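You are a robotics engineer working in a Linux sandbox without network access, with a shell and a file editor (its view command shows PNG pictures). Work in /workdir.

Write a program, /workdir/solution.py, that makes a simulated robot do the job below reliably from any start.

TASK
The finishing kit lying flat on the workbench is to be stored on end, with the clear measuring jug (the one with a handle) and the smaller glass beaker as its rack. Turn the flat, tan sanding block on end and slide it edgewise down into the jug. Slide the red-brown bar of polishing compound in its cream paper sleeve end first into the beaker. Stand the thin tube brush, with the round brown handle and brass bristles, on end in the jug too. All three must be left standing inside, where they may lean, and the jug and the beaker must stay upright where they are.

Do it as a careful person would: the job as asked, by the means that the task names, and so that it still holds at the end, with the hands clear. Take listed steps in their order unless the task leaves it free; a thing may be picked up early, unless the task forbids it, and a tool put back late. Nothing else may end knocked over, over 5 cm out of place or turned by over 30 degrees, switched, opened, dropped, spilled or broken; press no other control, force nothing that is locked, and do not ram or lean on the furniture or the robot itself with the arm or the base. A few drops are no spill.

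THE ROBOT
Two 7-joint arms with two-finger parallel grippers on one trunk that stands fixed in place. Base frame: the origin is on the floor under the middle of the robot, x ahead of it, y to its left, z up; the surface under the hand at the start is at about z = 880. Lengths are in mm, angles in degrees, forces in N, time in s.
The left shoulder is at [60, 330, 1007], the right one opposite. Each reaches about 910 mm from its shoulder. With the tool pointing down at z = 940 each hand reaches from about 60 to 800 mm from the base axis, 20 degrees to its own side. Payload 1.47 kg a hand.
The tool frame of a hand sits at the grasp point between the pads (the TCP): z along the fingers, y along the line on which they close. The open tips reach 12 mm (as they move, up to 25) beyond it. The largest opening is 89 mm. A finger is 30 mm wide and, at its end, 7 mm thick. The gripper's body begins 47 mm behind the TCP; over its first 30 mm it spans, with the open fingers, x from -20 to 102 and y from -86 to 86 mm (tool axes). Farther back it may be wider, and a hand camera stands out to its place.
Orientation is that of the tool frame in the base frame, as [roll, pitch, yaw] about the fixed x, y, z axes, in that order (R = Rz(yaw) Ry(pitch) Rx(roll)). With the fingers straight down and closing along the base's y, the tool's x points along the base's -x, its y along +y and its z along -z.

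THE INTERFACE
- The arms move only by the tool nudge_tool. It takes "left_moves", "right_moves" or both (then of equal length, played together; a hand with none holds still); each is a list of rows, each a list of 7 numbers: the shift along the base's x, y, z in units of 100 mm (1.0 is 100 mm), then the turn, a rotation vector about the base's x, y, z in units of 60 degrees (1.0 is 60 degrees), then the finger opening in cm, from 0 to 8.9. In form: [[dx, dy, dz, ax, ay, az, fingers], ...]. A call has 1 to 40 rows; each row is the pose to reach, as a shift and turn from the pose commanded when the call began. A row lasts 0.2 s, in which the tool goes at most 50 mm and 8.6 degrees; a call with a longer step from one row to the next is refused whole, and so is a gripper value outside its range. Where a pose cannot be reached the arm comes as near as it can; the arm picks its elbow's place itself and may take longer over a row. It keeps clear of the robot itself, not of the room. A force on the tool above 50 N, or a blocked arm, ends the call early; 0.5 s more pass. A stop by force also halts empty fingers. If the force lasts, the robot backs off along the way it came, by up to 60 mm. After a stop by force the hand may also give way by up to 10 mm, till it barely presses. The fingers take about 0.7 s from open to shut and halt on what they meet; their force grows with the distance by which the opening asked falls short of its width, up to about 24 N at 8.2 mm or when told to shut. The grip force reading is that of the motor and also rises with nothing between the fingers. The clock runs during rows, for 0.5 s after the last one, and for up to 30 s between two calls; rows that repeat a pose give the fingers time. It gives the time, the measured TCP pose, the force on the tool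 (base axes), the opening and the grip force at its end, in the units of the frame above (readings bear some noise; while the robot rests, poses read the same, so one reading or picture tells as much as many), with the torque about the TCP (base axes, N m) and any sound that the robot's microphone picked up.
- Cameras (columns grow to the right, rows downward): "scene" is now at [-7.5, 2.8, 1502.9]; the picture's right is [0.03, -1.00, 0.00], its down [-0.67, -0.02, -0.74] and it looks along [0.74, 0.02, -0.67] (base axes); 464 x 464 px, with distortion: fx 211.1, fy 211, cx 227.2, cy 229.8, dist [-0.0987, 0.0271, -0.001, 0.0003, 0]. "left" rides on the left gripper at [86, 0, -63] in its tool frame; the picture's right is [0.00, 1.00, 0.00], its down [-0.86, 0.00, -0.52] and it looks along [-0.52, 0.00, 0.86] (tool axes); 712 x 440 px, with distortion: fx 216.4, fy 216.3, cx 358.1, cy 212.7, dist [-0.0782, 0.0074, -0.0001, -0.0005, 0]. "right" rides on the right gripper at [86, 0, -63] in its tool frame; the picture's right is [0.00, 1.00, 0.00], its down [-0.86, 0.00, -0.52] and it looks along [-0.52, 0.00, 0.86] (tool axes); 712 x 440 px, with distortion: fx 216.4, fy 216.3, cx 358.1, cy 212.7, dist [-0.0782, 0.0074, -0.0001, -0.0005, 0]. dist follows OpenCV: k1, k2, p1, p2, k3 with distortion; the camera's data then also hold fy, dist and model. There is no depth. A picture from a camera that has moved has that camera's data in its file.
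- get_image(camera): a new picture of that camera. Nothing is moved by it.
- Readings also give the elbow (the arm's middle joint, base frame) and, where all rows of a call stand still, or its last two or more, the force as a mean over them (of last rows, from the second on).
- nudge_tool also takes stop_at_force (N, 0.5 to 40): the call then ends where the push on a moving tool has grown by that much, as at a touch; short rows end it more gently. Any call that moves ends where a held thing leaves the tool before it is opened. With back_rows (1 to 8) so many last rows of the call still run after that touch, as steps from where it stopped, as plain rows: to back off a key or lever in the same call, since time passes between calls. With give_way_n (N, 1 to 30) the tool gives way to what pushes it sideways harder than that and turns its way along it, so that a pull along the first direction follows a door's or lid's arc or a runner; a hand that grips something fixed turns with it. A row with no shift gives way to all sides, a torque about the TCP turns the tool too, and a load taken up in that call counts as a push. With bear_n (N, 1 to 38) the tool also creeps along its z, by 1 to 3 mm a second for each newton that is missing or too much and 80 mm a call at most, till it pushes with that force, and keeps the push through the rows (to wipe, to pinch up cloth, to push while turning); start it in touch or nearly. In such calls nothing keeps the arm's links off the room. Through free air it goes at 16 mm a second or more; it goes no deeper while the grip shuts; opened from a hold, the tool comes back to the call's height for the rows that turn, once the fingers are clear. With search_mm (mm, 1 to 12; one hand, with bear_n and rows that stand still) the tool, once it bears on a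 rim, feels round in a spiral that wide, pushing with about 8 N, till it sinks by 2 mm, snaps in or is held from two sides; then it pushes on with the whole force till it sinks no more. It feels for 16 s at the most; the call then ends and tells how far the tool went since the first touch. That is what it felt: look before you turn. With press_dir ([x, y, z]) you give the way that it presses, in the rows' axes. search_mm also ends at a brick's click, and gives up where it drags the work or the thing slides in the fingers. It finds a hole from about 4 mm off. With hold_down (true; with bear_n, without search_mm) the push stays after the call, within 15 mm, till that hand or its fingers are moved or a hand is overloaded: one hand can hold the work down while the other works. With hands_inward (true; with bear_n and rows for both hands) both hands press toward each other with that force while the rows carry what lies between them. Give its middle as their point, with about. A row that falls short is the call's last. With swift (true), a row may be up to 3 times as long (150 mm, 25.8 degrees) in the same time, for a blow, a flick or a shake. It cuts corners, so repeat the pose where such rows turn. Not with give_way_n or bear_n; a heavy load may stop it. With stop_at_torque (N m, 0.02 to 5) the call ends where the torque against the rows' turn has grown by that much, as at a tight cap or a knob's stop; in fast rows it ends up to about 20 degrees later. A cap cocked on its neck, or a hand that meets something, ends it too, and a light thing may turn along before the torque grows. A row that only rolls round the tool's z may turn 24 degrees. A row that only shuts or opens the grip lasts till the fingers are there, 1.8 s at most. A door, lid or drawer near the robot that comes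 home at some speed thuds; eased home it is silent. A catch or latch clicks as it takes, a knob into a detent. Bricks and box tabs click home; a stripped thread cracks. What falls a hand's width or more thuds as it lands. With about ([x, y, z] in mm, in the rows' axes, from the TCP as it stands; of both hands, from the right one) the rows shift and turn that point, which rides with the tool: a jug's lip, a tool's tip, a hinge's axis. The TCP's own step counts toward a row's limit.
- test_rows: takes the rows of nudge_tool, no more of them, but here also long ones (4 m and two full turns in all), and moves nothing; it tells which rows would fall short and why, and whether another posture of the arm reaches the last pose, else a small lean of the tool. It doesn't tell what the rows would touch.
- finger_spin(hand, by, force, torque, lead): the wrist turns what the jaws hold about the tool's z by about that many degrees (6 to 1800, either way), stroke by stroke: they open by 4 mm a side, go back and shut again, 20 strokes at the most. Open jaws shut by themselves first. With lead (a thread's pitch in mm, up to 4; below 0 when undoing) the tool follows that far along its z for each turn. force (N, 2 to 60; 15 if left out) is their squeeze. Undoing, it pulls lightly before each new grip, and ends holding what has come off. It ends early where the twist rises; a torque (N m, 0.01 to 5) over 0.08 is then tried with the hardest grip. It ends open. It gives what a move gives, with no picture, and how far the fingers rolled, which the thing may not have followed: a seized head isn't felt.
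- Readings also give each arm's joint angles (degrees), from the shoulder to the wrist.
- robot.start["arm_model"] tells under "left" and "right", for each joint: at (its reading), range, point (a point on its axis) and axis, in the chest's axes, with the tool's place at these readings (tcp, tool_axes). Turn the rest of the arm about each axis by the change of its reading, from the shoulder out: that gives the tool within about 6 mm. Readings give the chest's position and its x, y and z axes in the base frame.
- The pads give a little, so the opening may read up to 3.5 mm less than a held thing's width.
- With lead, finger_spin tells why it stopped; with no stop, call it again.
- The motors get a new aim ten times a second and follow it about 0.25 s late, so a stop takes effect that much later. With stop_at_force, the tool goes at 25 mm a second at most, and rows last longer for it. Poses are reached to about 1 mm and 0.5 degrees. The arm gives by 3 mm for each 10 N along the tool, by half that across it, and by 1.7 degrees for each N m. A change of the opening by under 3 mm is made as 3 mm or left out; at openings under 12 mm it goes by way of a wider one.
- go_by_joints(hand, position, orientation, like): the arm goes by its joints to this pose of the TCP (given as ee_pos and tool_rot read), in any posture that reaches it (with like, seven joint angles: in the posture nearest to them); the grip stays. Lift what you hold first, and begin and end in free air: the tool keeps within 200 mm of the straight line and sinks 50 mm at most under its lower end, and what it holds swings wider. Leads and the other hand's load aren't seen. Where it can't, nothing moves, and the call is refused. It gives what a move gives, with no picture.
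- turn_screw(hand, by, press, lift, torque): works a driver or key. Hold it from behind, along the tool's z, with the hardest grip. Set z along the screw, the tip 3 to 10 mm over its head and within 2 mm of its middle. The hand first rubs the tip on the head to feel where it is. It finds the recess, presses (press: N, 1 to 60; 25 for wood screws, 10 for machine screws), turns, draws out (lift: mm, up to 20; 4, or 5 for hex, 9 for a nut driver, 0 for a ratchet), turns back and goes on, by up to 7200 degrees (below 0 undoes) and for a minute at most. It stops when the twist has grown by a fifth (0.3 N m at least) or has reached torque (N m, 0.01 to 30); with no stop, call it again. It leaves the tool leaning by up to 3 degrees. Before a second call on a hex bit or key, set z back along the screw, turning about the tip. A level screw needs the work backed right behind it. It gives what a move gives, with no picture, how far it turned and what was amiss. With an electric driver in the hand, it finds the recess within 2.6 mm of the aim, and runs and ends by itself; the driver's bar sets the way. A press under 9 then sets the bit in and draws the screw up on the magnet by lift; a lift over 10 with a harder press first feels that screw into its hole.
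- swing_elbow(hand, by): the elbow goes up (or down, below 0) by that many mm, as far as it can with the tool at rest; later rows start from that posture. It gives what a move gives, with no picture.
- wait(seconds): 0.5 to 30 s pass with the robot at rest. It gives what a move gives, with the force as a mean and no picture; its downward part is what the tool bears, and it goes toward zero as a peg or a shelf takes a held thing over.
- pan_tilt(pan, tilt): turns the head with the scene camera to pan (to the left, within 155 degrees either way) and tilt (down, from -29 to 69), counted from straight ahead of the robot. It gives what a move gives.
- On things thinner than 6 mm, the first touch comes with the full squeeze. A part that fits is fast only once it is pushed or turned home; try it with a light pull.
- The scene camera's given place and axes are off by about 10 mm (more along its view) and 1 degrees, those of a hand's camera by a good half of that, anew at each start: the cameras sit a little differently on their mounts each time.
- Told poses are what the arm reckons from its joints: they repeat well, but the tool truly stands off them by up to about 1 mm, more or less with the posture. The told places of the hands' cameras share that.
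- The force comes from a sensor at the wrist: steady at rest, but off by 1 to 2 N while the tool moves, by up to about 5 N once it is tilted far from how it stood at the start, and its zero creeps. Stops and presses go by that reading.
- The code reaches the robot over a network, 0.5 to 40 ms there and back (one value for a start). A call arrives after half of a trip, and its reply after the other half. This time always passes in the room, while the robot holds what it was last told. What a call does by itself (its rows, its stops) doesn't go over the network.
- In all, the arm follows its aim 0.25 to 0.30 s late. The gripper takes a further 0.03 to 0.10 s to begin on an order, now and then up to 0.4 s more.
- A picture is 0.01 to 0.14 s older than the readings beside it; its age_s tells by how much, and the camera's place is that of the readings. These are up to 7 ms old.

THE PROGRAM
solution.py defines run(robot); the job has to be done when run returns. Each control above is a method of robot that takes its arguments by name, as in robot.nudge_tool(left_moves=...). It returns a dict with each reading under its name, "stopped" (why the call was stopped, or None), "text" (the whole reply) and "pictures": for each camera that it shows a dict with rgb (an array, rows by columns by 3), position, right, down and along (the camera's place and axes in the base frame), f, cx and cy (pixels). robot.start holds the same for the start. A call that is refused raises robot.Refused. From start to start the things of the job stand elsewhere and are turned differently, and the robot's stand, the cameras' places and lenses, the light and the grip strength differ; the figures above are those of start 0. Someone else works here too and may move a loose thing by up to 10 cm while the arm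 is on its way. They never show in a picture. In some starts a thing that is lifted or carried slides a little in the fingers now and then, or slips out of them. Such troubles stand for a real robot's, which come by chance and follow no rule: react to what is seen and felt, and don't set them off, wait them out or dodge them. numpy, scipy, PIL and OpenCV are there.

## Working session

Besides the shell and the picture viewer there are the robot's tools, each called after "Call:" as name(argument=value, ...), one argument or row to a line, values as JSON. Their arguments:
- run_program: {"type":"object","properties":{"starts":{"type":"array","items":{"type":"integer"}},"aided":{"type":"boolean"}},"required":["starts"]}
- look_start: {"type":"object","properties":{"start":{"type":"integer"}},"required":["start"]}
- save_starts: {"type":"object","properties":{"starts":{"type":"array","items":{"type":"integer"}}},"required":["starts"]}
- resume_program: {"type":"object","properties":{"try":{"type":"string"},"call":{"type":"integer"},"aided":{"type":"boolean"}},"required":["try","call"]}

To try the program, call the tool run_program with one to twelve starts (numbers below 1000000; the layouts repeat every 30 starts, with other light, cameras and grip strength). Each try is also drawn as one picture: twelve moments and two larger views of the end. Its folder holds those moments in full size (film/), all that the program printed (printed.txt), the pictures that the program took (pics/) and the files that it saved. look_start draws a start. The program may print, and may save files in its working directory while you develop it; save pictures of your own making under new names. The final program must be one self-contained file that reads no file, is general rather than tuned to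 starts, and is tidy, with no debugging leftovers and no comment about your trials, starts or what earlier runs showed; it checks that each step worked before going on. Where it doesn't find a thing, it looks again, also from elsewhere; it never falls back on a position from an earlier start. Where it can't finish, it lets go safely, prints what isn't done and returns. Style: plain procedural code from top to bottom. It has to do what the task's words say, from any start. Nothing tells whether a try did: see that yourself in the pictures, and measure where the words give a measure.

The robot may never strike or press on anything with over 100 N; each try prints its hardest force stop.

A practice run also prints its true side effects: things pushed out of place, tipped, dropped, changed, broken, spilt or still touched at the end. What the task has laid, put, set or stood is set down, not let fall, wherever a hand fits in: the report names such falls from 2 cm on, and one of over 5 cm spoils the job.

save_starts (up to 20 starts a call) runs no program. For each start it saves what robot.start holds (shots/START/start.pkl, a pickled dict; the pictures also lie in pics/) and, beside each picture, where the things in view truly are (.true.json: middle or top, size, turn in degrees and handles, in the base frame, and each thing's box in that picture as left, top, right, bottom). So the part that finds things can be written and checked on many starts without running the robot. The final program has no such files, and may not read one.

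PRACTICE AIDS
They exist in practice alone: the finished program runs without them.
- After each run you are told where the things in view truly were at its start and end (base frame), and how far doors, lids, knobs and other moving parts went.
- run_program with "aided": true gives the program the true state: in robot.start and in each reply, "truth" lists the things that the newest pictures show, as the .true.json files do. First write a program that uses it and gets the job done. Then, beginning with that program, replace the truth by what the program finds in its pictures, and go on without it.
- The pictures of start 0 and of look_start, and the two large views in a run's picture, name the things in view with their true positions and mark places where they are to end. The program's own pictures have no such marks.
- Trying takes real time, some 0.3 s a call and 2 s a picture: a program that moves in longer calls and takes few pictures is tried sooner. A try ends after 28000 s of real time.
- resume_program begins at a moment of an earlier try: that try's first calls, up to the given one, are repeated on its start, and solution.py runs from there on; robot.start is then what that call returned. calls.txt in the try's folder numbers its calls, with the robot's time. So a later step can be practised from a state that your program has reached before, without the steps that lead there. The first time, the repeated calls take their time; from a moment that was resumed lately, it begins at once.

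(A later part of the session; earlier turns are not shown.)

Call:
run_program(
  starts=[180,181,182,189,191,192,193,198,200,201,206,208],
)

```text
start 180: the program ran to its end; ended at 307 s after 212 calls; force stops 0; side effects: none; picture: runs/014_start180/film.png
truly, at the start (base frame, mm): sanding block middle [545.0, -270.0, 895.0], turned 30.0 degrees; jug top [640.0, -100.0, 884.0], turned -90.0 degrees; bar of polishing compound middle [611.0, 393.0, 893.0], turned 49.0 degrees; beaker top [436.0, 274.0, 884.0], turned -9.0 degrees; brass tube brush middle [513.0, 164.0, 887.0], turned 165.0 degrees; lab beaker middle [434.0, 274.0, 927.0], turned -9.0 degrees; bristles of the tube brush middle [450.0, 184.0, 889.0], slid to -0.0 (shut 0.0, open 3.0); bristles of the tube brush middle [449.0, 180.0, 889.0], slid to -0.0 (shut 0.0, open 3.0); bristles of the tube brush middle [449.0, 180.0, 885.0], slid to -0.0 (shut 0.0, open 3.0); steel parts tray middle [540.0, -580.0, 891.0], turned -86.0 degrees; threaded pipe nipple middle [688.0, 197.0, 886.0], turned -77.0 degrees; threaded pipe nipple middle [693.0, 185.0, 886.0], turned -77.0 degrees; threaded pipe nipple middle [699.0, 174.0, 886.0], turned -77.0 degrees; lid of the wax tin middle [680.0, -520.0, 900.0], turned -90.0 degrees; threaded pipe nipple middle [702.0, 160.0, 886.0], turned -81.0 degrees; threaded pipe nipple middle [703.0, 147.0, 886.0], turned -81.0 degrees
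truly, at the end (base frame, mm): sanding block middle [641.0, -99.0, 939.0], turned 58.0 degrees; jug top [640.0, -100.0, 884.0], turned -90.0 degrees; bar of polishing compound middle [435.0, 270.0, 944.0], turned -160.0 degrees; beaker top [436.0, 274.0, 884.0], turned -9.0 degrees; brass tube brush middle [613.0, -84.0, 972.0], turned -63.0 degrees; lab beaker middle [434.0, 274.0, 927.0], turned -9.0 degrees; clamp ram middle [740.0, -330.0, 1050.0], slid to 0.0 (shut 0.0, open 32.0); clamp lever middle [760.0, -308.0, 1090.0], turned to 0.0 degrees (shut 0.0, open 90.0); hand pump middle [730.0, -430.0, 1003.0], slid to -0.0 (shut 0.0, open 40.0); sealing pad middle [740.0, -330.0, 983.0], slid to -0.0 (shut 0.0, open 13.0); steel parts tray middle [540.0, -580.0, 891.0], turned -86.0 degrees; vent button middle [720.0, -385.0, 912.0], slid to -0.0 (shut 0.0, open 4.0); measuring jug middle [640.0, -115.0, 952.0], turned -90.0 degrees; lid of the wax tin middle [680.0, -520.0, 900.0], turned -90.0 degrees; tin of wax middle [680.0, -520.0, 891.0], turned -90.0 degrees; gauge needle middle [798.0, -408.0, 983.0], turned to -0.0 degrees (shut 0.0, open 275.0)
truly, parts that move: bristles of the tube brush slides from 0 (shut) to 3 (open) mm: -0 at the start, -0 to -0 on the way, -0 at the end; hand pump slides from 0 (shut) to 40 (open) mm: -0 at the start, -0 to -0 on the way, -0 at the end; clamp ram slides from 0 (shut) to 32 (open) mm: 0 at the start, 0 to 0 on the way, 0 at the end; clamp lever turns from 0 (shut) to 90 (open) degrees: 0 at the start, 0 to 0 on the way, 0 at the end; sealing pad slides from 0 (shut) to 13 (open) mm: -0 at the start, -0 to -0 on the way, -0 at the end; vent button slides from 0 (shut) to 4 (open) mm: -0 at the start, -0 to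 -0 on the way, -0 at the end; gauge needle turns from 0 (shut) to 275 (open) degrees: -0 at the start, -0 to -0 on the way, -0 at the end; brass wire wheel turns from 0 (shut) to 360 (open) degrees: 0 at the start, 0 to 0 on the way, 0 at the end
Done: all three things stand in their vessels.

start 181: the program ran to its end; ended at 347 s after 250 calls; force stops 0; side effects: none; picture: runs/014_start181/film.png
truly, at the start (base frame, mm): sanding block middle [563.0, -231.0, 895.0], turned -81.0 degrees; jug top [712.0, -210.0, 884.0], turned -65.0 degrees; bar of polishing compound middle [549.0, 335.0, 893.0], turned 61.0 degrees; beaker top [733.0, 249.0, 884.0], turned -56.0 degrees; brass tube brush middle [558.0, -15.0, 887.0], turned 106.0 degrees; bristles of the tube brush middle [538.0, 48.0, 889.0], slid to -0.0 (shut 0.0, open 3.0); bristles of the tube brush middle [542.0, 49.0, 889.0], slid to -0.0 (shut 0.0, open 3.0); bristles of the tube brush middle [538.0, 48.0, 885.0], slid to -0.0 (shut 0.0, open 3.0); measuring jug middle [718.0, -223.0, 952.0], turned -65.0 degrees; lab beaker middle [732.0, 250.0, 927.0], turned -56.0 degrees
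truly, at the end (base frame, mm): sanding block middle [713.0, -210.0, 939.0], turned -55.0 degrees; jug top [712.0, -210.0, 884.0], turned -65.0 degrees; bar of polishing compound middle [729.0, 249.0, 944.0], turned 145.0 degrees; beaker top [733.0, 249.0, 884.0], turned -56.0 degrees; brass tube brush middle [700.0, -181.0, 972.0], turned -97.0 degrees; measuring jug middle [718.0, -223.0, 952.0], turned -65.0 degrees; lab beaker middle [732.0, 250.0, 927.0], turned -56.0 degrees; bristles of the tube brush middle [698.0, -184.0, 907.0], slid to -0.0 (shut 0.0, open 3.0); bristles of the tube brush middle [697.0, -180.0, 906.0], slid to -0.0 (shut 0.0, open 3.0); bristles of the tube brush middle [701.0, -179.0, 906.0], slid to -0.0 (shut 0.0, open 3.0); clamp ram middle [840.0, -380.0, 1050.0], slid to 0.0 (shut 0.0, open 32.0); clamp lever middle [860.0, -358.0, 1090.0], turned to 0.0 degrees (shut 0.0, open 90.0); steel parts tray middle [640.0, -630.0, 891.0], turned -86.0 degrees; hand pump middle [830.0, -480.0, 1003.0], slid to -0.0 (shut 0.0, open 40.0)
truly, parts that move: bristles of the tube brush slides from 0 (shut) to 3 (open) mm: -0 at the start, -0 to -0 on the way, -0 at the end; clamp ram slides from 0 (shut) to 32 (open) mm: 0 at the start, 0 to 0 on the way, 0 at the end; clamp lever turns from 0 (shut) to 90 (open) degrees: 0 at the start, 0 to 0 on the way, 0 at the end; sealing pad slides from 0 (shut) to 13 (open) mm: -0 at the start, -0 to -0 on the way, -0 at the end; hand pump slides from 0 (shut) to 40 (open) mm: -0 at the start, -0 to -0 on the way, -0 at the end; vent button slides from 0 (shut) to 4 (open) mm: -0 at the start, -0 to -0 on the way, -0 at the end; cleaner timer turns from 0 (shut) to 270 (open) degrees: 0 at the start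, 0 to 0 on the way, 0 at the end; gauge needle turns from 0 (shut) to 275 (open) degrees: -0 at the start, -0 to -0 on the way, -0 at the end
Done: all three things stand in their vessels.

start 182: the program ran to its end; ended at 319 s after 224 calls; force stops 0; side effects: none; picture: runs/014_start182/film.png
truly, at the start (base frame, mm): sanding block middle [670.0, -280.0, 895.0], turned 154.0 degrees; jug top [690.0, -100.0, 884.0], turned -90.0 degrees; bar of polishing compound middle [550.0, 442.0, 893.0], turned 98.0 degrees; beaker top [643.0, 321.0, 884.0], turned 147.0 degrees; brass tube brush middle [641.0, 152.0, 887.0], turned -112.0 degrees; steel parts tray middle [590.0, -580.0, 891.0], turned -86.0 degrees; lab beaker middle [645.0, 320.0, 927.0], turned 147.0 degrees; bristles of the tube brush middle [614.0, 92.0, 889.0], slid to -0.0 (shut 0.0, open 3.0); bristles of the tube brush middle [618.0, 90.0, 889.0], slid to -0.0 (shut 0.0, open 3.0); lid of the wax tin middle [730.0, -520.0, 900.0], turned -90.0 degrees; wire brush middle [520.0, -830.0, 900.0], turned -84.0 degrees; tin of wax middle [730.0, -520.0, 891.0], turned -90.0 degrees; hand pump middle [780.0, -430.0, 1003.0], slid to -0.0 (shut 0.0, open 40.0); threaded pipe nipple middle [738.0, 197.0, 886.0], turned -77.0 degrees; threaded pipe nipple middle [743.0, 185.0, 886.0], turned -77.0 degrees; threaded pipe nipple middle [749.0, 174.0, 886.0], turned -77.0 degrees
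truly, at the end (base frame, mm): sanding block middle [690.0, -101.0, 939.0], turned -115.0 degrees; jug top [690.0, -100.0, 884.0], turned -90.0 degrees; bar of polishing compound middle [643.0, 320.0, 944.0], turned -38.0 degrees; beaker top [643.0, 321.0, 884.0], turned 147.0 degrees; brass tube brush middle [673.0, -76.0, 972.0], turned 74.0 degrees; lab beaker middle [645.0, 320.0, 927.0], turned 147.0 degrees; clamp ram middle [790.0, -330.0, 1050.0], slid to 0.0 (shut 0.0, open 32.0); clamp lever middle [810.0, -308.0, 1090.0], turned to 0.0 degrees (shut 0.0, open 90.0); steel parts tray middle [590.0, -580.0, 891.0], turned -86.0 degrees; hand pump middle [780.0, -430.0, 1003.0], slid to -0.0 (shut 0.0, open 40.0); sealing pad middle [790.0, -330.0, 983.0], slid to -0.0 (shut 0.0, open 13.0); measuring jug middle [690.0, -115.0, 952.0], turned -90.0 degrees; vent button middle [770.0, -385.0, 912.0], slid to -0.0 (shut 0.0, open 4.0); lid of the wax tin middle [730.0, -520.0, 900.0], turned -90.0 degrees; tin of wax middle [730.0, -520.0, 891.0], turned -90.0 degrees; threaded pipe nipple middle [738.0, 197.0, 886.0], turned -77.0 degrees
truly, parts that move: bristles of the tube brush slides from 0 (shut) to 3 (open) mm: -0 at the start, -0 to -0 on the way, -0 at the end; hand pump slides from 0 (shut) to 40 (open) mm: -0 at the start, -0 to -0 on the way, -0 at the end; clamp ram slides from 0 (shut) to 32 (open) mm: 0 at the start, 0 to 0 on the way, 0 at the end; vent button slides from 0 (shut) to 4 (open) mm: -0 at the start, -0 to -0 on the way, -0 at the end; clamp lever turns from 0 (shut) to 90 (open) degrees: 0 at the start, 0 to 0 on the way, 0 at the end; sealing pad slides from 0 (shut) to 13 (open) mm: -0 at the start, -0 to -0 on the way,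 -0 at the end; gauge needle turns from 0 (shut) to 275 (open) degrees: -0 at the start, -0 to -0 on the way, -0 at the end; cleaner timer turns from 0 (shut) to 270 (open) degrees: 0 at the start, 0 to 0 on the way, 0 at the end
Done: all three things stand in their vessels.

start 189: the program ran to its end; ended at 318 s after 221 calls; force stops 0; side effects: none; picture: runs/014_start189/film.png
truly, at the start (base frame, mm): sanding block middle [675.0, -332.0, 895.0], turned 136.0 degrees; jug top [677.0, -122.0, 884.0], turned -85.0 degrees; bar of polishing compound middle [502.0, 280.0, 893.0], turned 101.0 degrees; beaker top [663.0, 247.0, 884.0], turned 148.0 degrees; brass tube brush middle [595.0, 21.0, 887.0], turned -178.0 degrees; bristles of the tube brush middle [528.0, 21.0, 889.0], slid to -0.0 (shut 0.0, open 3.0); bristles of the tube brush middle [529.0, 16.0, 889.0], slid to -0.0 (shut 0.0, open 3.0); lab beaker middle [665.0, 246.0, 927.0], turned 148.0 degrees; measuring jug middle [678.0, -137.0, 952.0], turned -85.0 degrees
truly, at the end (base frame, mm): sanding block middle [677.0, -122.0, 939.0], turned -95.0 degrees; jug top [677.0, -122.0, 884.0], turned -85.0 degrees; bar of polishing compound middle [662.0, 245.0, 944.0], turned -53.0 degrees; beaker top [663.0, 247.0, 884.0], turned 148.0 degrees; brass tube brush middle [670.0, -75.0, 971.0], turned -99.0 degrees; lab beaker middle [665.0, 246.0, 927.0], turned 148.0 degrees; clamp ram middle [790.0, -380.0, 1050.0], slid to 0.0 (shut 0.0, open 32.0); clamp lever middle [810.0, -358.0, 1090.0], turned to 0.0 degrees (shut 0.0, open 90.0); measuring jug middle [678.0, -137.0, 952.0], turned -85.0 degrees; hand pump middle [780.0, -480.0, 1003.0], slid to -0.0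 (shut 0.0, open 40.0); sealing pad middle [790.0, -380.0, 983.0], slid to -0.0 (shut 0.0, open 13.0); steel parts tray middle [590.0, -630.0, 891.0], turned -86.0 degrees; vent button middle [770.0, -435.0, 912.0], slid to -0.0 (shut 0.0, open 4.0); bristles of the tube brush middle [665.0, -89.0, 906.0], slid to -0.0 (shut 0.0, open 3.0); bristles of the tube brush middle [669.0, -88.0, 906.0], slid to -0.0 (shut 0.0, open 3.0)
truly, parts that move: bristles of the tube brush slides from 0 (shut) to 3 (open) mm: -0 at the start, -0 to -0 on the way, -0 at the end; clamp lever turns from 0 (shut) to 90 (open) degrees: 0 at the start, 0 to 0 on the way, 0 at the end; clamp ram slides from 0 (shut) to 32 (open) mm: 0 at the start, 0 to 0 on the way, 0 at the end; sealing pad slides from 0 (shut) to 13 (open) mm: -0 at the start, -0 to -0 on the way, -0 at the end; hand pump slides from 0 (shut) to 40 (open) mm: -0 at the start, -0 to -0 on the way, -0 at the end; vent button slides from 0 (shut) to 4 (open) mm: -0 at the start, -0 to -0 on the way, -0 at the end; cleaner timer turns from 0 (shut) to 270 (open) degrees: 0 at the start, 0 to 0 on the way, 0 at the end; gauge needle turns from 0 (shut) to 275 (open) degrees: -0 at the start, -0 to -0 on the way, -0 at the end
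Done: all three things stand in their vessels.

start 191: the program ran to its end; ended at 317 s after 220 calls; force stops 0; side effects: none; picture: runs/014_start191/film.png
truly, at the start (base frame, mm): sanding block middle [480.0, -149.0, 895.0], turned 17.0 degrees; jug top [648.0, -304.0, 884.0], turned -97.0 degrees; bar of polishing compound middle [510.0, 402.0, 893.0], turned -105.0 degrees; brass tube brush middle [615.0, 146.0, 887.0], turned -109.0 degrees; lab beaker middle [463.0, 76.0, 927.0], turned -19.0 degrees; bristles of the tube brush middle [592.0, 85.0, 889.0], slid to -0.0 (shut 0.0, open 3.0); bristles of the tube brush middle [592.0, 85.0, 885.0], slid to -0.0 (shut 0.0, open 3.0); bristles of the tube brush middle [596.0, 83.0, 889.0], slid to -0.0 (shut 0.0, open 3.0); measuring jug middle [646.0, -319.0, 952.0], turned -97.0 degrees; threaded pipe nipple middle [688.0, 148.0, 886.0], turned -77.0 degrees; threaded pipe nipple middle [693.0, 136.0, 886.0], turned -77.0 degrees
truly, at the end (base frame, mm): sanding block middle [649.0, -302.0, 939.0], turned 102.0 degrees; jug top [648.0, -304.0, 884.0], turned -97.0 degrees; bar of polishing compound middle [465.0, 76.0, 944.0], turned 155.0 degrees; beaker top [465.0, 75.0, 884.0], turned -19.0 degrees; brass tube brush middle [630.0, -277.0, 972.0], turned -43.0 degrees; measuring jug middle [646.0, -319.0, 952.0], turned -97.0 degrees; clamp ram middle [740.0, -380.0, 1050.0], slid to 0.0 (shut 0.0, open 32.0); bristles of the tube brush middle [628.0, -277.0, 906.0], slid to -0.0 (shut 0.0, open 3.0); clamp lever middle [760.0, -358.0, 1090.0], turned to 0.0 degrees (shut 0.0, open 90.0); bristles of the tube brush middle [631.0, -274.0, 906.0], slid to -0.0 (shut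 0.0, open 3.0); bristles of the tube brush middle [634.0, -277.0, 907.0], slid to -0.0 (shut 0.0, open 3.0); sealing pad middle [740.0, -380.0, 983.0], slid to -0.0 (shut 0.0, open 13.0); hand pump middle [730.0, -480.0, 1003.0], slid to -0.0 (shut 0.0, open 40.0); lab beaker middle [463.0, 76.0, 927.0], turned -19.0 degrees; vent button middle [720.0, -435.0, 912.0], slid to -0.0 (shut 0.0, open 4.0); steel parts tray middle [540.0, -630.0, 891.0], turned -86.0 degrees
truly, parts that move: bristles of the tube brush slides from 0 (shut) to 3 (open) mm: -0 at the start, -0 to -0 on the way, -0 at the end; clamp lever turns from 0 (shut) to 90 (open) degrees: 0 at the start, 0 to 0 on the way, 0 at the end; clamp ram slides from 0 (shut) to 32 (open) mm: 0 at the start, 0 to 0 on the way, 0 at the end; sealing pad slides from 0 (shut) to 13 (open) mm: -0 at the start, -0 to -0 on the way, -0 at the end; hand pump slides from 0 (shut) to 40 (open) mm: -0 at the start, -0 to -0 on the way, -0 at the end; vent button slides from 0 (shut) to 4 (open) mm: -0 at the start, -0 to -0 on the way, -0 at the end; cleaner timer turns from 0 (shut) to 270 (open) degrees: 0 at the start, 0 to 0 on the way, 0 at the end; gauge needle turns from 0 (shut) to 275 (open) degrees: -0 at the start, -0 to -0 on the way, -0 at the end
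Done: all three things stand in their vessels.

start 192: the program ran to its end; ended at 366 s after 252 calls; force stops 0; side effects: none; picture: runs/014_start192/film.png
truly, at the start (base frame, mm): sanding block middle [513.0, -311.0, 895.0], turned -135.0 degrees; jug top [674.0, -193.0, 884.0], turned -90.0 degrees; bar of polishing compound middle [508.0, -4.0, 893.0], turned 3.0 degrees; beaker top [552.0, 158.0, 884.0], turned 93.0 degrees; brass tube brush middle [561.0, 95.0, 887.0], turned -180.0 degrees; measuring jug middle [674.0, -208.0, 952.0], turned -90.0 degrees; bristles of the tube brush middle [495.0, 97.0, 889.0], slid to -0.0 (shut 0.0, open 3.0); bristles of the tube brush middle [495.0, 92.0, 889.0], slid to -0.0 (shut 0.0, open 3.0); lab beaker middle [552.0, 156.0, 927.0], turned 93.0 degrees; bristles of the tube brush middle [495.0, 92.0, 885.0], slid to -0.0 (shut 0.0, open 3.0); clamp ram middle [790.0, -380.0, 1050.0], slid to 0.0 (shut 0.0, open 32.0); clamp lever middle [810.0, -358.0, 1090.0], turned to 0.0 degrees (shut 0.0, open 90.0); sealing pad middle [790.0, -380.0, 983.0], slid to -0.0 (shut 0.0, open 13.0)
truly, at the end (base frame, mm): sanding block middle [675.0, -193.0, 939.0], turned -125.0 degrees; jug top [674.0, -193.0, 884.0], turned -90.0 degrees; bar of polishing compound middle [551.0, 158.0, 944.0], turned -93.0 degrees; beaker top [552.0, 158.0, 884.0], turned 93.0 degrees; brass tube brush middle [651.0, -168.0, 972.0], turned 144.0 degrees; lab beaker middle [552.0, 156.0, 927.0], turned 93.0 degrees; measuring jug middle [674.0, -208.0, 952.0], turned -90.0 degrees; clamp ram middle [790.0, -380.0, 1050.0], slid to 0.0 (shut 0.0, open 32.0); clamp lever middle [810.0, -358.0, 1090.0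], turned to 0.0 degrees (shut 0.0, open 90.0); bristles of the tube brush middle [648.0, -169.0, 906.0], slid to -0.0 (shut 0.0, open 3.0); bristles of the tube brush middle [649.0, -165.0, 907.0], slid to -0.0 (shut 0.0, open 3.0); bristles of the tube brush middle [653.0, -166.0, 906.0], slid to -0.0 (shut 0.0, open 3.0); hand pump middle [780.0, -480.0, 1003.0], slid to -0.0 (shut 0.0, open 40.0); sealing pad middle [790.0, -380.0, 983.0], slid to -0.0 (shut 0.0, open 13.0); steel parts tray middle [590.0, -630.0, 891.0], turned -86.0 degrees; vent button middle [770.0, -435.0, 912.0], slid to -0.0 (shut 0.0, open 4.0)
truly, parts that move: bristles of the tube brush slides from 0 (shut) to 3 (open) mm: -0 at the start, -0 to -0 on the way, -0 at the end; clamp ram slides from 0 (shut) to 32 (open) mm: 0 at the start, 0 to 0 on the way, 0 at the end; clamp lever turns from 0 (shut) to 90 (open) degrees: 0 at the start, 0 to 0 on the way, 0 at the end; sealing pad slides from 0 (shut) to 13 (open) mm: -0 at the start, -0 to -0 on the way, -0 at the end; hand pump slides from 0 (shut) to 40 (open) mm: -0 at the start, -0 to -0 on the way, -0 at the end; vent button slides from 0 (shut) to 4 (open) mm: -0 at the start, -0 to -0 on the way, -0 at the end; cleaner timer turns from 0 (shut) to 270 (open) degrees: 0 at the start, 0 to 0 on the way, 0 at the end; gauge needle turns from 0 (shut) to 275 (open) degrees: -0 at the start, -0 to -0 on the way, -0 at the end
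Done: all three things stand in their vessels.

start 193: the program ran to its end; ended at 475 s after 322 calls; force stops 0; side effects: none; picture: runs/014_start193/film.png
truly, at the start (base frame, mm): sanding block middle [598.0, -26.0, 895.0], turned -3.0 degrees; jug top [562.0, -187.0, 884.0], turned -12.0 degrees; bar of polishing compound middle [538.0, 332.0, 893.0], turned 49.0 degrees; beaker top [502.0, 89.0, 884.0], turned 22.0 degrees; brass tube brush middle [617.0, 159.0, 887.0], turned 91.0 degrees; lab beaker middle [500.0, 88.0, 927.0], turned 22.0 degrees; steel parts tray middle [590.0, -630.0, 891.0], turned -86.0 degrees; bristles of the tube brush middle [614.0, 224.0, 889.0], slid to -0.0 (shut 0.0, open 3.0); bristles of the tube brush middle [618.0, 225.0, 889.0], slid to -0.0 (shut 0.0, open 3.0); bristles of the tube brush middle [614.0, 224.0, 885.0], slid to -0.0 (shut 0.0, open 3.0); lid of the wax tin middle [730.0, -570.0, 900.0], turned -90.0 degrees; tin of wax middle [730.0, -570.0, 891.0], turned -90.0 degrees; hand pump middle [780.0, -480.0, 1003.0], slid to -0.0 (shut 0.0, open 40.0); wire brush middle [520.0, -880.0, 900.0], turned -84.0 degrees; threaded pipe nipple middle [738.0, 148.0, 886.0], turned -77.0 degrees; threaded pipe nipple middle [743.0, 136.0, 886.0], turned -77.0 degrees
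truly, at the end (base frame, mm): sanding block middle [565.0, -186.0, 939.0], turned 21.0 degrees; jug top [562.0, -187.0, 884.0], turned -12.0 degrees; bar of polishing compound middle [503.0, 89.0, 944.0], turned -157.0 degrees; beaker top [502.0, 89.0, 884.0], turned 22.0 degrees; brass tube brush middle [526.0, -187.0, 966.0], turned -62.0 degrees; measuring jug middle [576.0, -190.0, 952.0], turned -12.0 degrees; lab beaker middle [500.0, 88.0, 927.0], turned 22.0 degrees; clamp ram middle [790.0, -380.0, 1050.0], slid to 0.0 (shut 0.0, open 32.0); clamp lever middle [810.0, -358.0, 1090.0], turned to 0.0 degrees (shut 0.0, open 90.0); hand pump middle [780.0, -480.0, 1003.0], slid to -0.0 (shut 0.0, open 40.0); sealing pad middle [790.0, -380.0, 983.0], slid to -0.0 (shut 0.0, open 13.0); steel parts tray middle [590.0, -630.0, 891.0], turned -86.0 degrees; vent button middle [770.0, -435.0, 912.0], slid to -0.0 (shut 0.0, open 4.0)
truly, parts that move: bristles of the tube brush slides from 0 (shut) to 3 (open) mm: -0 at the start, -0 to -0 on the way, -0 at the end; hand pump slides from 0 (shut) to 40 (open) mm: -0 at the start, -0 to -0 on the way, -0 at the end; clamp ram slides from 0 (shut) to 32 (open) mm: 0 at the start, 0 to 0 on the way, 0 at the end; vent button slides from 0 (shut) to 4 (open) mm: -0 at the start, -0 to -0 on the way, -0 at the end; clamp lever turns from 0 (shut) to 90 (open) degrees: 0 at the start, 0 to 0 on the way, 0 at the end; sealing pad slides from 0 (shut) to 13 (open) mm: -0 at the start, -0 to -0 on the way, -0 at the end; cleaner timer turns from 0 (shut) to 270 (open) degrees: 0 at the start, 0 to 0 on the way, 0 at the end; gauge needle turns from 0 (shut) to 275 (open) degrees: -0 at the start, -0 to -0 on the way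, -0 at the end
Done: all three things stand in their vessels.

start 198: the program ran to its end; ended at 369 s after 254 calls; force stops 0; side effects: none; picture: runs/014_start198/film.png
truly, at the start (base frame, mm): sanding block middle [496.0, -350.0, 895.0], turned 54.0 degrees; jug top [674.0, -324.0, 884.0], turned 80.0 degrees; bar of polishing compound middle [641.0, 359.0, 893.0], turned -121.0 degrees; beaker top [637.0, 131.0, 884.0], turned 36.0 degrees; brass tube brush middle [593.0, -23.0, 887.0], turned 54.0 degrees; lab beaker middle [636.0, 130.0, 927.0], turned 36.0 degrees; measuring jug middle [676.0, -310.0, 952.0], turned 80.0 degrees; bristles of the tube brush middle [630.0, 31.0, 889.0], slid to -0.0 (shut 0.0, open 3.0)
truly, at the end (base frame, mm): sanding block middle [675.0, -324.0, 939.0], turned -118.0 degrees; jug top [674.0, -324.0, 884.0], turned 80.0 degrees; bar of polishing compound middle [637.0, 131.0, 944.0], turned -144.0 degrees; beaker top [637.0, 131.0, 884.0], turned 36.0 degrees; brass tube brush middle [675.0, -355.0, 972.0], turned 19.0 degrees; measuring jug middle [676.0, -310.0, 952.0], turned 80.0 degrees; clamp ram middle [790.0, -430.0, 1050.0], slid to 0.0 (shut 0.0, open 32.0); clamp lever middle [810.0, -408.0, 1090.0], turned to 0.0 degrees (shut 0.0, open 90.0); lab beaker middle [636.0, 130.0, 927.0], turned 36.0 degrees; sealing pad middle [790.0, -430.0, 983.0], slid to -0.0 (shut 0.0, open 13.0); hand pump middle [780.0, -530.0, 1003.0], slid to -0.0 (shut 0.0, open 40.0); parts scale tare button middle [504.0, 695.0, 899.0], slid to -0.0 (shut 0.0, open 2.0); wire basket middle [762.0, 480.0, 926.0], turned -90.0 degrees; vent button middle [770.0, -485.0, 912.0], slid to -0.0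 (shut 0.0, open 4.0)
truly, parts that move: bristles of the tube brush slides from 0 (shut) to 3 (open) mm: -0 at the start, -0 to -0 on the way, -0 at the end; clamp lever turns from 0 (shut) to 90 (open) degrees: 0 at the start, 0 to 0 on the way, 0 at the end; clamp ram slides from 0 (shut) to 32 (open) mm: 0 at the start, 0 to 0 on the way, 0 at the end; sealing pad slides from 0 (shut) to 13 (open) mm: -0 at the start, -0 to -0 on the way, -0 at the end; hand pump slides from 0 (shut) to 40 (open) mm: -0 at the start, -0 to -0 on the way, -0 at the end; vent button slides from 0 (shut) to 4 (open) mm: -0 at the start, -0 to -0 on the way, -0 at the end; cleaner timer turns from 0 (shut) to 270 (open) degrees: 0 at the start, 0 to 0 on the way, 0 at the end; gauge needle turns from 0 (shut) to 275 (open) degrees: -0 at the start, -0 to -0 on the way, -0 at the end
Done: all three things stand in their vessels.

start 200: the program ran to its end; ended at 373 s after 249 calls; force stops 0; side effects: none; picture: runs/014_start200/film.png
truly, at the start (base frame, mm): sanding block middle [475.0, -59.0, 895.0], turned -92.0 degrees; jug top [656.0, -190.0, 884.0], turned -88.0 degrees; bar of polishing compound middle [569.0, 142.0, 893.0], turned 116.0 degrees; beaker top [667.0, 242.0, 884.0], turned -77.0 degrees; brass tube brush middle [489.0, 133.0, 887.0], turned -96.0 degrees; bristles of the tube brush middle [480.0, 68.0, 889.0], slid to -0.0 (shut 0.0, open 3.0); bristles of the tube brush middle [484.0, 68.0, 889.0], slid to -0.0 (shut 0.0, open 3.0); measuring jug middle [656.0, -205.0, 952.0], turned -88.0 degrees; lab beaker middle [667.0, 244.0, 927.0], turned -77.0 degrees
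truly, at the end (base frame, mm): sanding block middle [656.0, -191.0, 939.0], turned 72.0 degrees; jug top [656.0, -190.0, 884.0], turned -88.0 degrees; bar of polishing compound middle [667.0, 242.0, 944.0], turned 103.0 degrees; beaker top [667.0, 242.0, 884.0], turned -77.0 degrees; brass tube brush middle [644.0, -159.0, 972.0], turned 124.0 degrees; measuring jug middle [656.0, -205.0, 952.0], turned -88.0 degrees; lab beaker middle [667.0, 244.0, 927.0], turned -77.0 degrees; clamp ram middle [790.0, -380.0, 1050.0], slid to 0.0 (shut 0.0, open 32.0); clamp lever middle [810.0, -358.0, 1090.0], turned to 0.0 degrees (shut 0.0, open 90.0); bristles of the tube brush middle [641.0, -159.0, 907.0], slid to -0.0 (shut 0.0, open 3.0); bristles of the tube brush middle [644.0, -156.0, 907.0], slid to -0.0 (shut 0.0, open 3.0); bristles of the tube brush middle [647.0, -159.0, 906.0], slid to -0.0 (shut 0.0, open 3.0); hand pump middle [780.0, -480.0, 1003.0], slid to -0.0 (shut 0.0, open 40.0); sealing pad middle [790.0, -380.0, 983.0], slid to -0.0 (shut 0.0, open 13.0); steel parts tray middle [590.0, -630.0, 891.0], turned -86.0 degrees; vent button middle [770.0, -435.0, 912.0], slid to -0.0 (shut 0.0, open 4.0)
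truly, parts that move: bristles of the tube brush slides from 0 (shut) to 3 (open) mm: -0 at the start, -0 to -0 on the way, -0 at the end; clamp lever turns from 0 (shut) to 90 (open) degrees: 0 at the start, 0 to 0 on the way, 0 at the end; clamp ram slides from 0 (shut) to 32 (open) mm: 0 at the start, 0 to 0 on the way, 0 at the end; sealing pad slides from 0 (shut) to 13 (open) mm: -0 at the start, -0 to -0 on the way, -0 at the end; hand pump slides from 0 (shut) to 40 (open) mm: -0 at the start, -0 to -0 on the way, -0 at the end; vent button slides from 0 (shut) to 4 (open) mm: -0 at the start, -0 to -0 on the way, -0 at the end; cleaner timer turns from 0 (shut) to 270 (open) degrees: 0 at the start, 0 to 0 on the way, 0 at the end; gauge needle turns from 0 (shut) to 275 (open) degrees: -0 at the start, -0 to -0 on the way, -0 at the end
Done: all three things stand in their vessels.

start 201: the program ran to its end; ended at 327 s after 226 calls; force stops 0; side effects: none; picture: runs/014_start201/film.png
truly, at the start (base frame, mm): sanding block middle [561.0, -109.0, 895.0], turned -37.0 degrees; jug top [740.0, -150.0, 884.0], turned -90.0 degrees; bar of polishing compound middle [579.0, 116.0, 893.0], turned -85.0 degrees; beaker top [705.0, 297.0, 884.0], turned 110.0 degrees; brass tube brush middle [696.0, 108.0, 887.0], turned -73.0 degrees; lab beaker middle [706.0, 295.0, 927.0], turned 110.0 degrees; measuring jug middle [740.0, -165.0, 952.0], turned -90.0 degrees; threaded pipe nipple middle [788.0, 147.0, 886.0], turned -77.0 degrees
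truly, at the end (base frame, mm): sanding block middle [743.0, -152.0, 939.0], turned 103.0 degrees; jug top [740.0, -150.0, 884.0], turned -90.0 degrees; bar of polishing compound middle [704.0, 297.0, 944.0], turned -82.0 degrees; beaker top [705.0, 297.0, 884.0], turned 110.0 degrees; brass tube brush middle [741.0, -120.0, 972.0], turned -44.0 degrees; lab beaker middle [706.0, 295.0, 927.0], turned 110.0 degrees; clamp ram middle [840.0, -380.0, 1050.0], slid to 0.0 (shut 0.0, open 32.0); measuring jug middle [740.0, -165.0, 952.0], turned -90.0 degrees; clamp lever middle [860.0, -358.0, 1090.0], turned to 0.0 degrees (shut 0.0, open 90.0); steel parts tray middle [640.0, -630.0, 891.0], turned -86.0 degrees; hand pump middle [830.0, -480.0, 1003.0], slid to -0.0 (shut 0.0, open 40.0)
truly, parts that move: clamp ram slides from 0 (shut) to 32 (open) mm: 0 at the start, 0 to 0 on the way, 0 at the end; clamp lever turns from 0 (shut) to 90 (open) degrees: 0 at the start, 0 to 0 on the way, 0 at the end; bristles of the tube brush slides from 0 (shut) to 3 (open) mm: -0 at the start, -0 to -0 on the way, -0 at the end; sealing pad slides from 0 (shut) to 13 (open) mm: -0 at the start, -0 to -0 on the way, -0 at the end; hand pump slides from 0 (shut) to 40 (open) mm: -0 at the start, -0 to -0 on the way, -0 at the end; vent button slides from 0 (shut) to 4 (open) mm: -0 at the start, -0 to -0 on the way, -0 at the end; cleaner timer turns from 0 (shut) to 270 (open) degrees: 0 at the start, 0 to 0 on the way, 0 at the end; gauge needle turns from 0 (shut) to 275 (open) degrees: -0 at the start, -0 to -0 on the way, -0 at the end
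Done: all three things stand in their vessels.

start 206: the program ran to its end; ended at 370 s after 261 calls; force stops 0; side effects: none; picture: runs/014_start206/film.png
truly, at the start (base frame, mm): sanding block middle [602.0, -240.0, 895.0], turned 49.0 degrees; jug top [740.0, -200.0, 884.0], turned -90.0 degrees; bar of polishing compound middle [678.0, 114.0, 893.0], turned -68.0 degrees; beaker top [695.0, 256.0, 884.0], turned -25.0 degrees; brass tube brush middle [614.0, -12.0, 887.0], turned 163.0 degrees; bristles of the tube brush middle [552.0, 10.0, 889.0], slid to -0.0 (shut 0.0, open 3.0); bristles of the tube brush middle [551.0, 6.0, 889.0], slid to -0.0 (shut 0.0, open 3.0); lab beaker middle [693.0, 257.0, 927.0], turned -25.0 degrees; measuring jug middle [740.0, -215.0, 952.0], turned -90.0 degrees
truly, at the end (base frame, mm): sanding block middle [740.0, -200.0, 939.0], turned 101.0 degrees; jug top [740.0, -200.0, 884.0], turned -90.0 degrees; bar of polishing compound middle [696.0, 254.0, 944.0], turned 173.0 degrees; beaker top [695.0, 256.0, 884.0], turned -25.0 degrees; brass tube brush middle [757.0, -227.0, 972.0], turned -37.0 degrees; lab beaker middle [693.0, 257.0, 927.0], turned -25.0 degrees; measuring jug middle [740.0, -215.0, 952.0], turned -90.0 degrees; clamp ram middle [840.0, -430.0, 1050.0], slid to 0.0 (shut 0.0, open 32.0); bristles of the tube brush middle [755.0, -227.0, 906.0], slid to -0.0 (shut 0.0, open 3.0); bristles of the tube brush middle [758.0, -230.0, 907.0], slid to -0.0 (shut 0.0, open 3.0); clamp lever middle [860.0, -408.0, 1090.0], turned to 0.0 degrees (shut 0.0, open 90.0); parts scale tare button middle [554.0, 695.0, 899.0], slid to -0.0 (shut 0.0, open 2.0)
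truly, parts that move: bristles of the tube brush slides from 0 (shut) to 3 (open) mm: -0 at the start, -0 to -0 on the way, -0 at the end; clamp lever turns from 0 (shut) to 90 (open) degrees: 0 at the start, 0 to 0 on the way, 0 at the end; clamp ram slides from 0 (shut) to 32 (open) mm: 0 at the start, 0 to 0 on the way, 0 at the end; sealing pad slides from 0 (shut) to 13 (open) mm: -0 at the start, -0 to -0 on the way, -0 at the end; hand pump slides from 0 (shut) to 40 (open) mm: -0 at the start, -0 to -0 on the way, -0 at the end; vent button slides from 0 (shut) to 4 (open) mm: -0 at the start, -0 to -0 on the way, -0 at the end; cleaner timer turns from 0 (shut) to 270 (open) degrees: 0 at the start, 0 to 0 on the way, 0 at the end; gauge needle turns from 0 (shut) to 275 (open) degrees: -0 at the start, -0 to -0 on the way, -0 at the end
Done: all three things stand in their vessels.

start 208: the program ran to its end; ended at 344 s after 236 calls; force stops 0; side effects: none; picture: runs/014_start208/film.png
truly, at the start (base frame, mm): sanding block middle [491.0, -351.0, 895.0], turned 152.0 degrees; jug top [514.0, -190.0, 884.0], turned 23.0 degrees; bar of polishing compound middle [450.0, 319.0, 893.0], turned 89.0 degrees; beaker top [609.0, 232.0, 884.0], turned -78.0 degrees; brass tube brush middle [499.0, 12.0, 887.0], turned -163.0 degrees; measuring jug middle [527.0, -184.0, 952.0], turned 23.0 degrees; bristles of the tube brush middle [437.0, -9.0, 889.0], slid to -0.0 (shut 0.0, open 3.0); bristles of the tube brush middle [436.0, -5.0, 889.0], slid to -0.0 (shut 0.0, open 3.0); lab beaker middle [609.0, 234.0, 927.0], turned -78.0 degrees; threaded pipe nipple middle [712.0, 9.0, 886.0], turned -79.0 degrees; threaded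 pipe nipple middle [720.0, -2.0, 886.0], turned -80.0 degrees; threaded pipe nipple middle [710.0, 22.0, 886.0], turned -80.0 degrees; threaded pipe nipple middle [688.0, 97.0, 886.0], turned -77.0 degrees; threaded pipe nipple middle [709.0, 35.0, 886.0], turned -79.0 degrees; threaded pipe nipple middle [703.0, 47.0, 886.0], turned -81.0 degrees; short burner tube middle [752.0, -141.0, 886.0], turned 82.0 degrees
truly, at the end (base frame, mm): sanding block middle [517.0, -187.0, 939.0], turned -130.0 degrees; jug top [514.0, -189.0, 884.0], turned 21.0 degrees; bar of polishing compound middle [608.0, 231.0, 944.0], turned 118.0 degrees; beaker top [609.0, 232.0, 884.0], turned -78.0 degrees; brass tube brush middle [497.0, -161.0, 972.0], turned -29.0 degrees; measuring jug middle [527.0, -183.0, 952.0], turned 21.0 degrees; lab beaker middle [609.0, 234.0, 927.0], turned -78.0 degrees; bristles of the tube brush middle [495.0, -159.0, 906.0], slid to -0.0 (shut 0.0, open 3.0); bristles of the tube brush middle [499.0, -160.0, 907.0], slid to -0.0 (shut 0.0, open 3.0); clamp ram middle [740.0, -430.0, 1050.0], slid to 0.0 (shut 0.0, open 32.0); clamp lever middle [760.0, -408.0, 1090.0], turned to 0.0 degrees (shut 0.0, open 90.0); sealing pad middle [740.0, -430.0, 983.0], slid to -0.0 (shut 0.0, open 13.0); hand pump middle [730.0, -530.0, 1003.0], slid to -0.0 (shut 0.0, open 40.0); vent button middle [720.0, -485.0, 912.0], slid to -0.0 (shut 0.0, open 4.0); wire basket middle [712.0, 480.0, 926.0], turned -90.0 degrees; parts scale tare button middle [454.0, 695.0, 899.0], slid to -0.0 (shut 0.0, open 2.0)
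truly, parts that move: bristles of the tube brush slides from 0 (shut) to 3 (open) mm: -0 at the start, -0 to -0 on the way, -0 at the end; clamp lever turns from 0 (shut) to 90 (open) degrees: 0 at the start, 0 to 0 on the way, 0 at the end; clamp ram slides from 0 (shut) to 32 (open) mm: 0 at the start, 0 to 0 on the way, 0 at the end; sealing pad slides from 0 (shut) to 13 (open) mm: -0 at the start, -0 to -0 on the way, -0 at the end; hand pump slides from 0 (shut) to 40 (open) mm: -0 at the start, -0 to -0 on the way, -0 at the end; cleaner timer turns from 0 (shut) to 270 (open) degrees: 0 at the start, 0 to 0 on the way, 0 at the end; vent button slides from 0 (shut) to 4 (open) mm: -0 at the start, -0 to -0 on the way, -0 at the end; parts scale tare button slides from 0 (shut) to 2 (open) mm: -0 at the start, -0 to -0 on the way, -0 at the end
Done: all three things stand in their vessels.
```

```bash
cd /workdir; ls runs/014_start193 | head; head -c 600 runs/014_start193/calls.txt; echo; grep -c "" runs/014_start193/calls.txt; grep -l -i "left the tool" runs/014_*/* 2>/dev/null | head -20; grep -ih "stop" runs/014_start193/calls.txt | cut -c1-160 | head -8
```

```text
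calls.txt
film
film.png
pics
printed.txt
solution.py
1 0.0 s get_image
2 0.1 s get_image
3 1.2 s go_by_joints
4 2.2 s go_by_joints
5 3.4 s go_by_joints
6 4.4 s go_by_joints
7 5.5 s go_by_joints
8 7.1 s go_by_joints
9 8.7 s go_by_joints
10 10.3 s go_by_joints
11 12.0 s go_by_joints
12 13.6 s go_by_joints
13 13.7 s get_image
14 13.7 s get_image
15 15.3 s nudge_tool
16 15.4 s get_image
17 15.5 s get_image
18 18.1 s nudge_tool
19 18.1 s get_image
20 18.2 s get_image
21 20.6 s nudge_tool
22 20.6 s get_image
23 20.7 s get_image
24 23.4 s nudge_tool
25 23.4 s get_image
26 23.5 s get_image
27 25.3 s nudge_tool
28 25.3 s get_image
29 25.4 s get_image
30 
322
```

View /workdir/runs/014_start193/film.png

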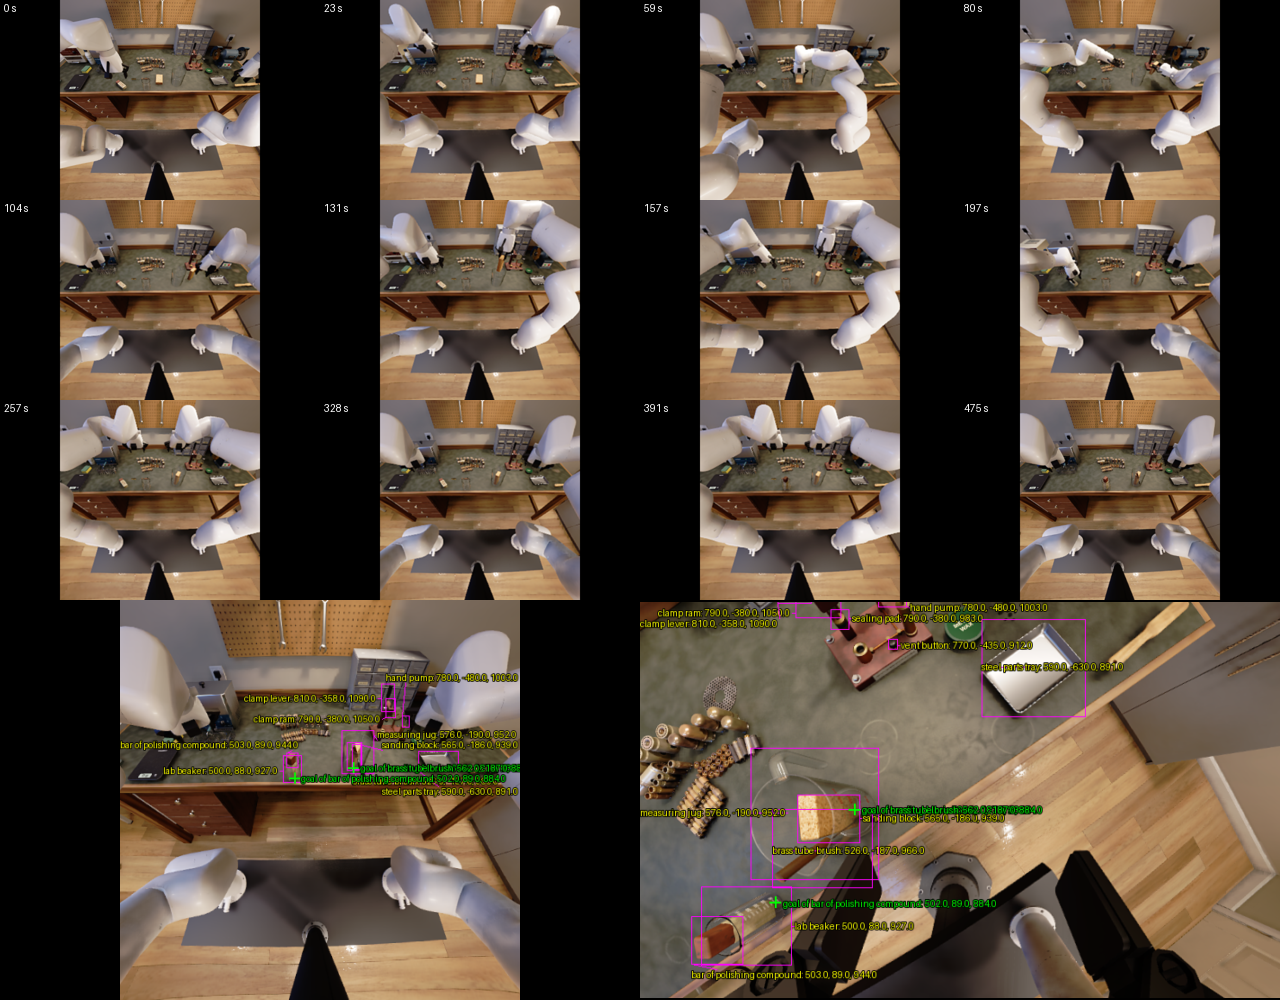

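```bash
cd /workdir; python - <<'E'
import glob,re
for d in sorted(glob.glob('runs/014_*')):
    s=''.join({'get_image':'i','go_by_joints':'j','nudge_tool':'n'}[l.split()[-1]] for l in open(d+'/calls.txt'))
    s=re.sub(r'j+','J',s); s=re.sub(r'^iiJii(nii){5}','',s); s=re.sub(r'(nii){4}(?=nJ|$|J)',' |S| ',s)
    print(d[-3:],s)
E
ls runs/014_start193/pics | head -4; ls runs/014_start193/pics | wc -l
```

```text
180 nJiinniinnJinnnnJnnJiinniinnJinnnnJn |S| nJiinniinnJinnnnJn |S| nJiinnniinnJinnnnJn |S| 
181 nJiinniinnJinnnnJnnJiinniinnJinnnnJn |S| nJiiJn |S| nJiinniinnJinnnnJn |S| nJiinnniinnJinnnnJn |S| 
182 nJiinniinnJinnnnJnnJiinniinnJinnnnJn |S| nJiinniinnJinnnnJn |S| nJiinnniinnJinnnnJn |S| 
189 nJiinniinnJinnnnJnnJiinniinnJinnnnJn |S| nJiinniinnJinnnnJn |S| nJiinnniinnJinnnnJn |S| 
191 nJiinniinnJinnnnJnnJiinniinnJinnnnJn |S| nJiinniinnJinnnnJn |S| nJiinnniinnJinnnnJn |S| 
192 nJiinniinnJinnnnJnnJiinniinnJinnnnJn |S| nJiinniinnJn |S| nJiinniinnJinnnnJn |S| nJiinnniinnJinnnnJn |S| 
193 nJiinniinnJinnnnJnnJiinniinnJinnnnJn |S| nJiinnnnJn |S| nJiinniinnJn |S| nJiinniinnnnJn |S| nJiinniinnJinnnnJn |S| nJiinnniinnJinnnnJn |S| 
198 nJiinniinnnnJ |S| nJiinniinnJinnnnJnnJiinniinnJinnnnJn |S| nJiinniinnJinnnnJn |S| nJiinnniinnJinnnnJn |S| 
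200 nJiinnnnJ |S| nJiinniinnJinnnnJnnJiinniinnJinnnnJn |S| nJiinniinnJinnnnJn |S| nJiinnniinnJinnnnJn |S| 
201 nJiinniinnJinnnnJnnJiinniinnJinnnnJn |S| nJiinniinnJinnnnJn |S| nJiinnniinnJinnnnJn |S| 
206 nJiinniinnJinnnnJnnJiinniinnJinnnnJn |S| nJiinniinnJn |S| nJiinniinnJinnnnJn |S| nJiinnniinnJinnnnJn |S| 
208 nJiinniinnJn |S| nJiinniinnJinnnnJn |S| nJiinniinnJn |S| nJiinniinnJinnnnJn |S| nJiinnniinnJinnnnJn |S| 
000_left.json
000_left.png
000_right.json
000_right.png
190
```

```bash
cd /workdir; python - <<'E'
import glob,re,cv2,numpy as np
ims=[]
for st in (192,193,206,208):
    d=f'runs/014_start{st}'
    s=''.join({'get_image':'i','go_by_joints':'j','nudge_tool':'n'}[l.split()[-1]] for l in open(d+'/calls.txt'))
    T=[float(l.split()[1]) for l in open(d+'/calls.txt')]
    P=sorted(glob.glob(d+'/pics/*.png')); 
    for m in re.finditer(r'nj+iinniinnj+nnii',s):
        k=m.start()+m.group().index('iinnii')+4
        n=s[:k].count('i')
        print(st,'call',k+1,'t',T[k],'next nudges',np.diff(T[k+1:k+4]).round(1),len(P),s.count('i'))
        seq=[p for p in P if not p.split('/')[-1].startswith('000')]
        grp=sorted({p.split('/')[-1][:3] for p in seq})
        print([p.split('/')[-1] for p in seq[:6]]) if not ims else 0
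        ims.append((st,k,n))
E
```

```text
192 call 127 t 180.1 next nudges [1.8 1.6] 73 70
['001_left.png', '002_right.png', '013_left.png', '014_right.png', '017_left.png', '018_right.png']
193 call 161 t 238.9 next nudges [2.3 1.6] 95 92
206 call 129 t 184.7 next nudges [1.8 1.6] 73 70
208 call 36 t 47.8 next nudges [2.2 1.5] 80 77
208 call 118 t 168.6 next nudges [1.8 1.5] 80 77
```

```bash
cd /workdir; python - <<'E'
import glob,cv2,numpy as np
def pic(st,call,hand):
    P=[p for p in sorted(glob.glob(f'runs/014_start{st}/pics/*_{hand}.png')) if int(p.split('/')[-1][:3])>=call-1]
    im=cv2.resize(cv2.imread(P[0]),None,fx=.55,fy=.55,interpolation=cv2.INTER_AREA)
    cv2.putText(im,f'{st} '+P[0].split('/')[-1],(4,14),0,.5,(0,255,255),1); return im
I=[pic(192,127,'left'),pic(193,161,'left'),pic(206,129,'left'),pic(208,36,'right'),pic(208,118,'left'),pic(208,52,'right')]
cv2.imwrite('dev/v/retries.png',np.vstack([np.hstack(I[:3]),np.hstack(I[3:])]))
E
sed -n '34,66p' runs/014_start208/calls.txt | awk '{printf "%s:%s:%s ", $1,$2,substr($4,1,2)}'
```

```text
34:44.3:nu 35:47.8:nu 36:47.8:ge 37:47.9:ge 38:50.1:nu 39:51.6:nu 40:53.4:go 41:54.3:go 42:55.3:go 43:56.8:go 44:58.3:go 45:59.9:go 46:61.1:go 47:62.6:go 48:64.1:go 49:65.6:go 50:67.0:go 51:68.8:nu 52:71.3:nu 53:71.3:ge 54:71.4:ge 55:73.8:nu 56:73.8:ge 57:73.8:ge 58:76.4:nu 59:76.4:ge 60:76.4:ge 61:78.2:nu 62:78.2:ge 63:78.2:ge 64:92.9:nu 65:94.3:go 66:95.6:go 
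```

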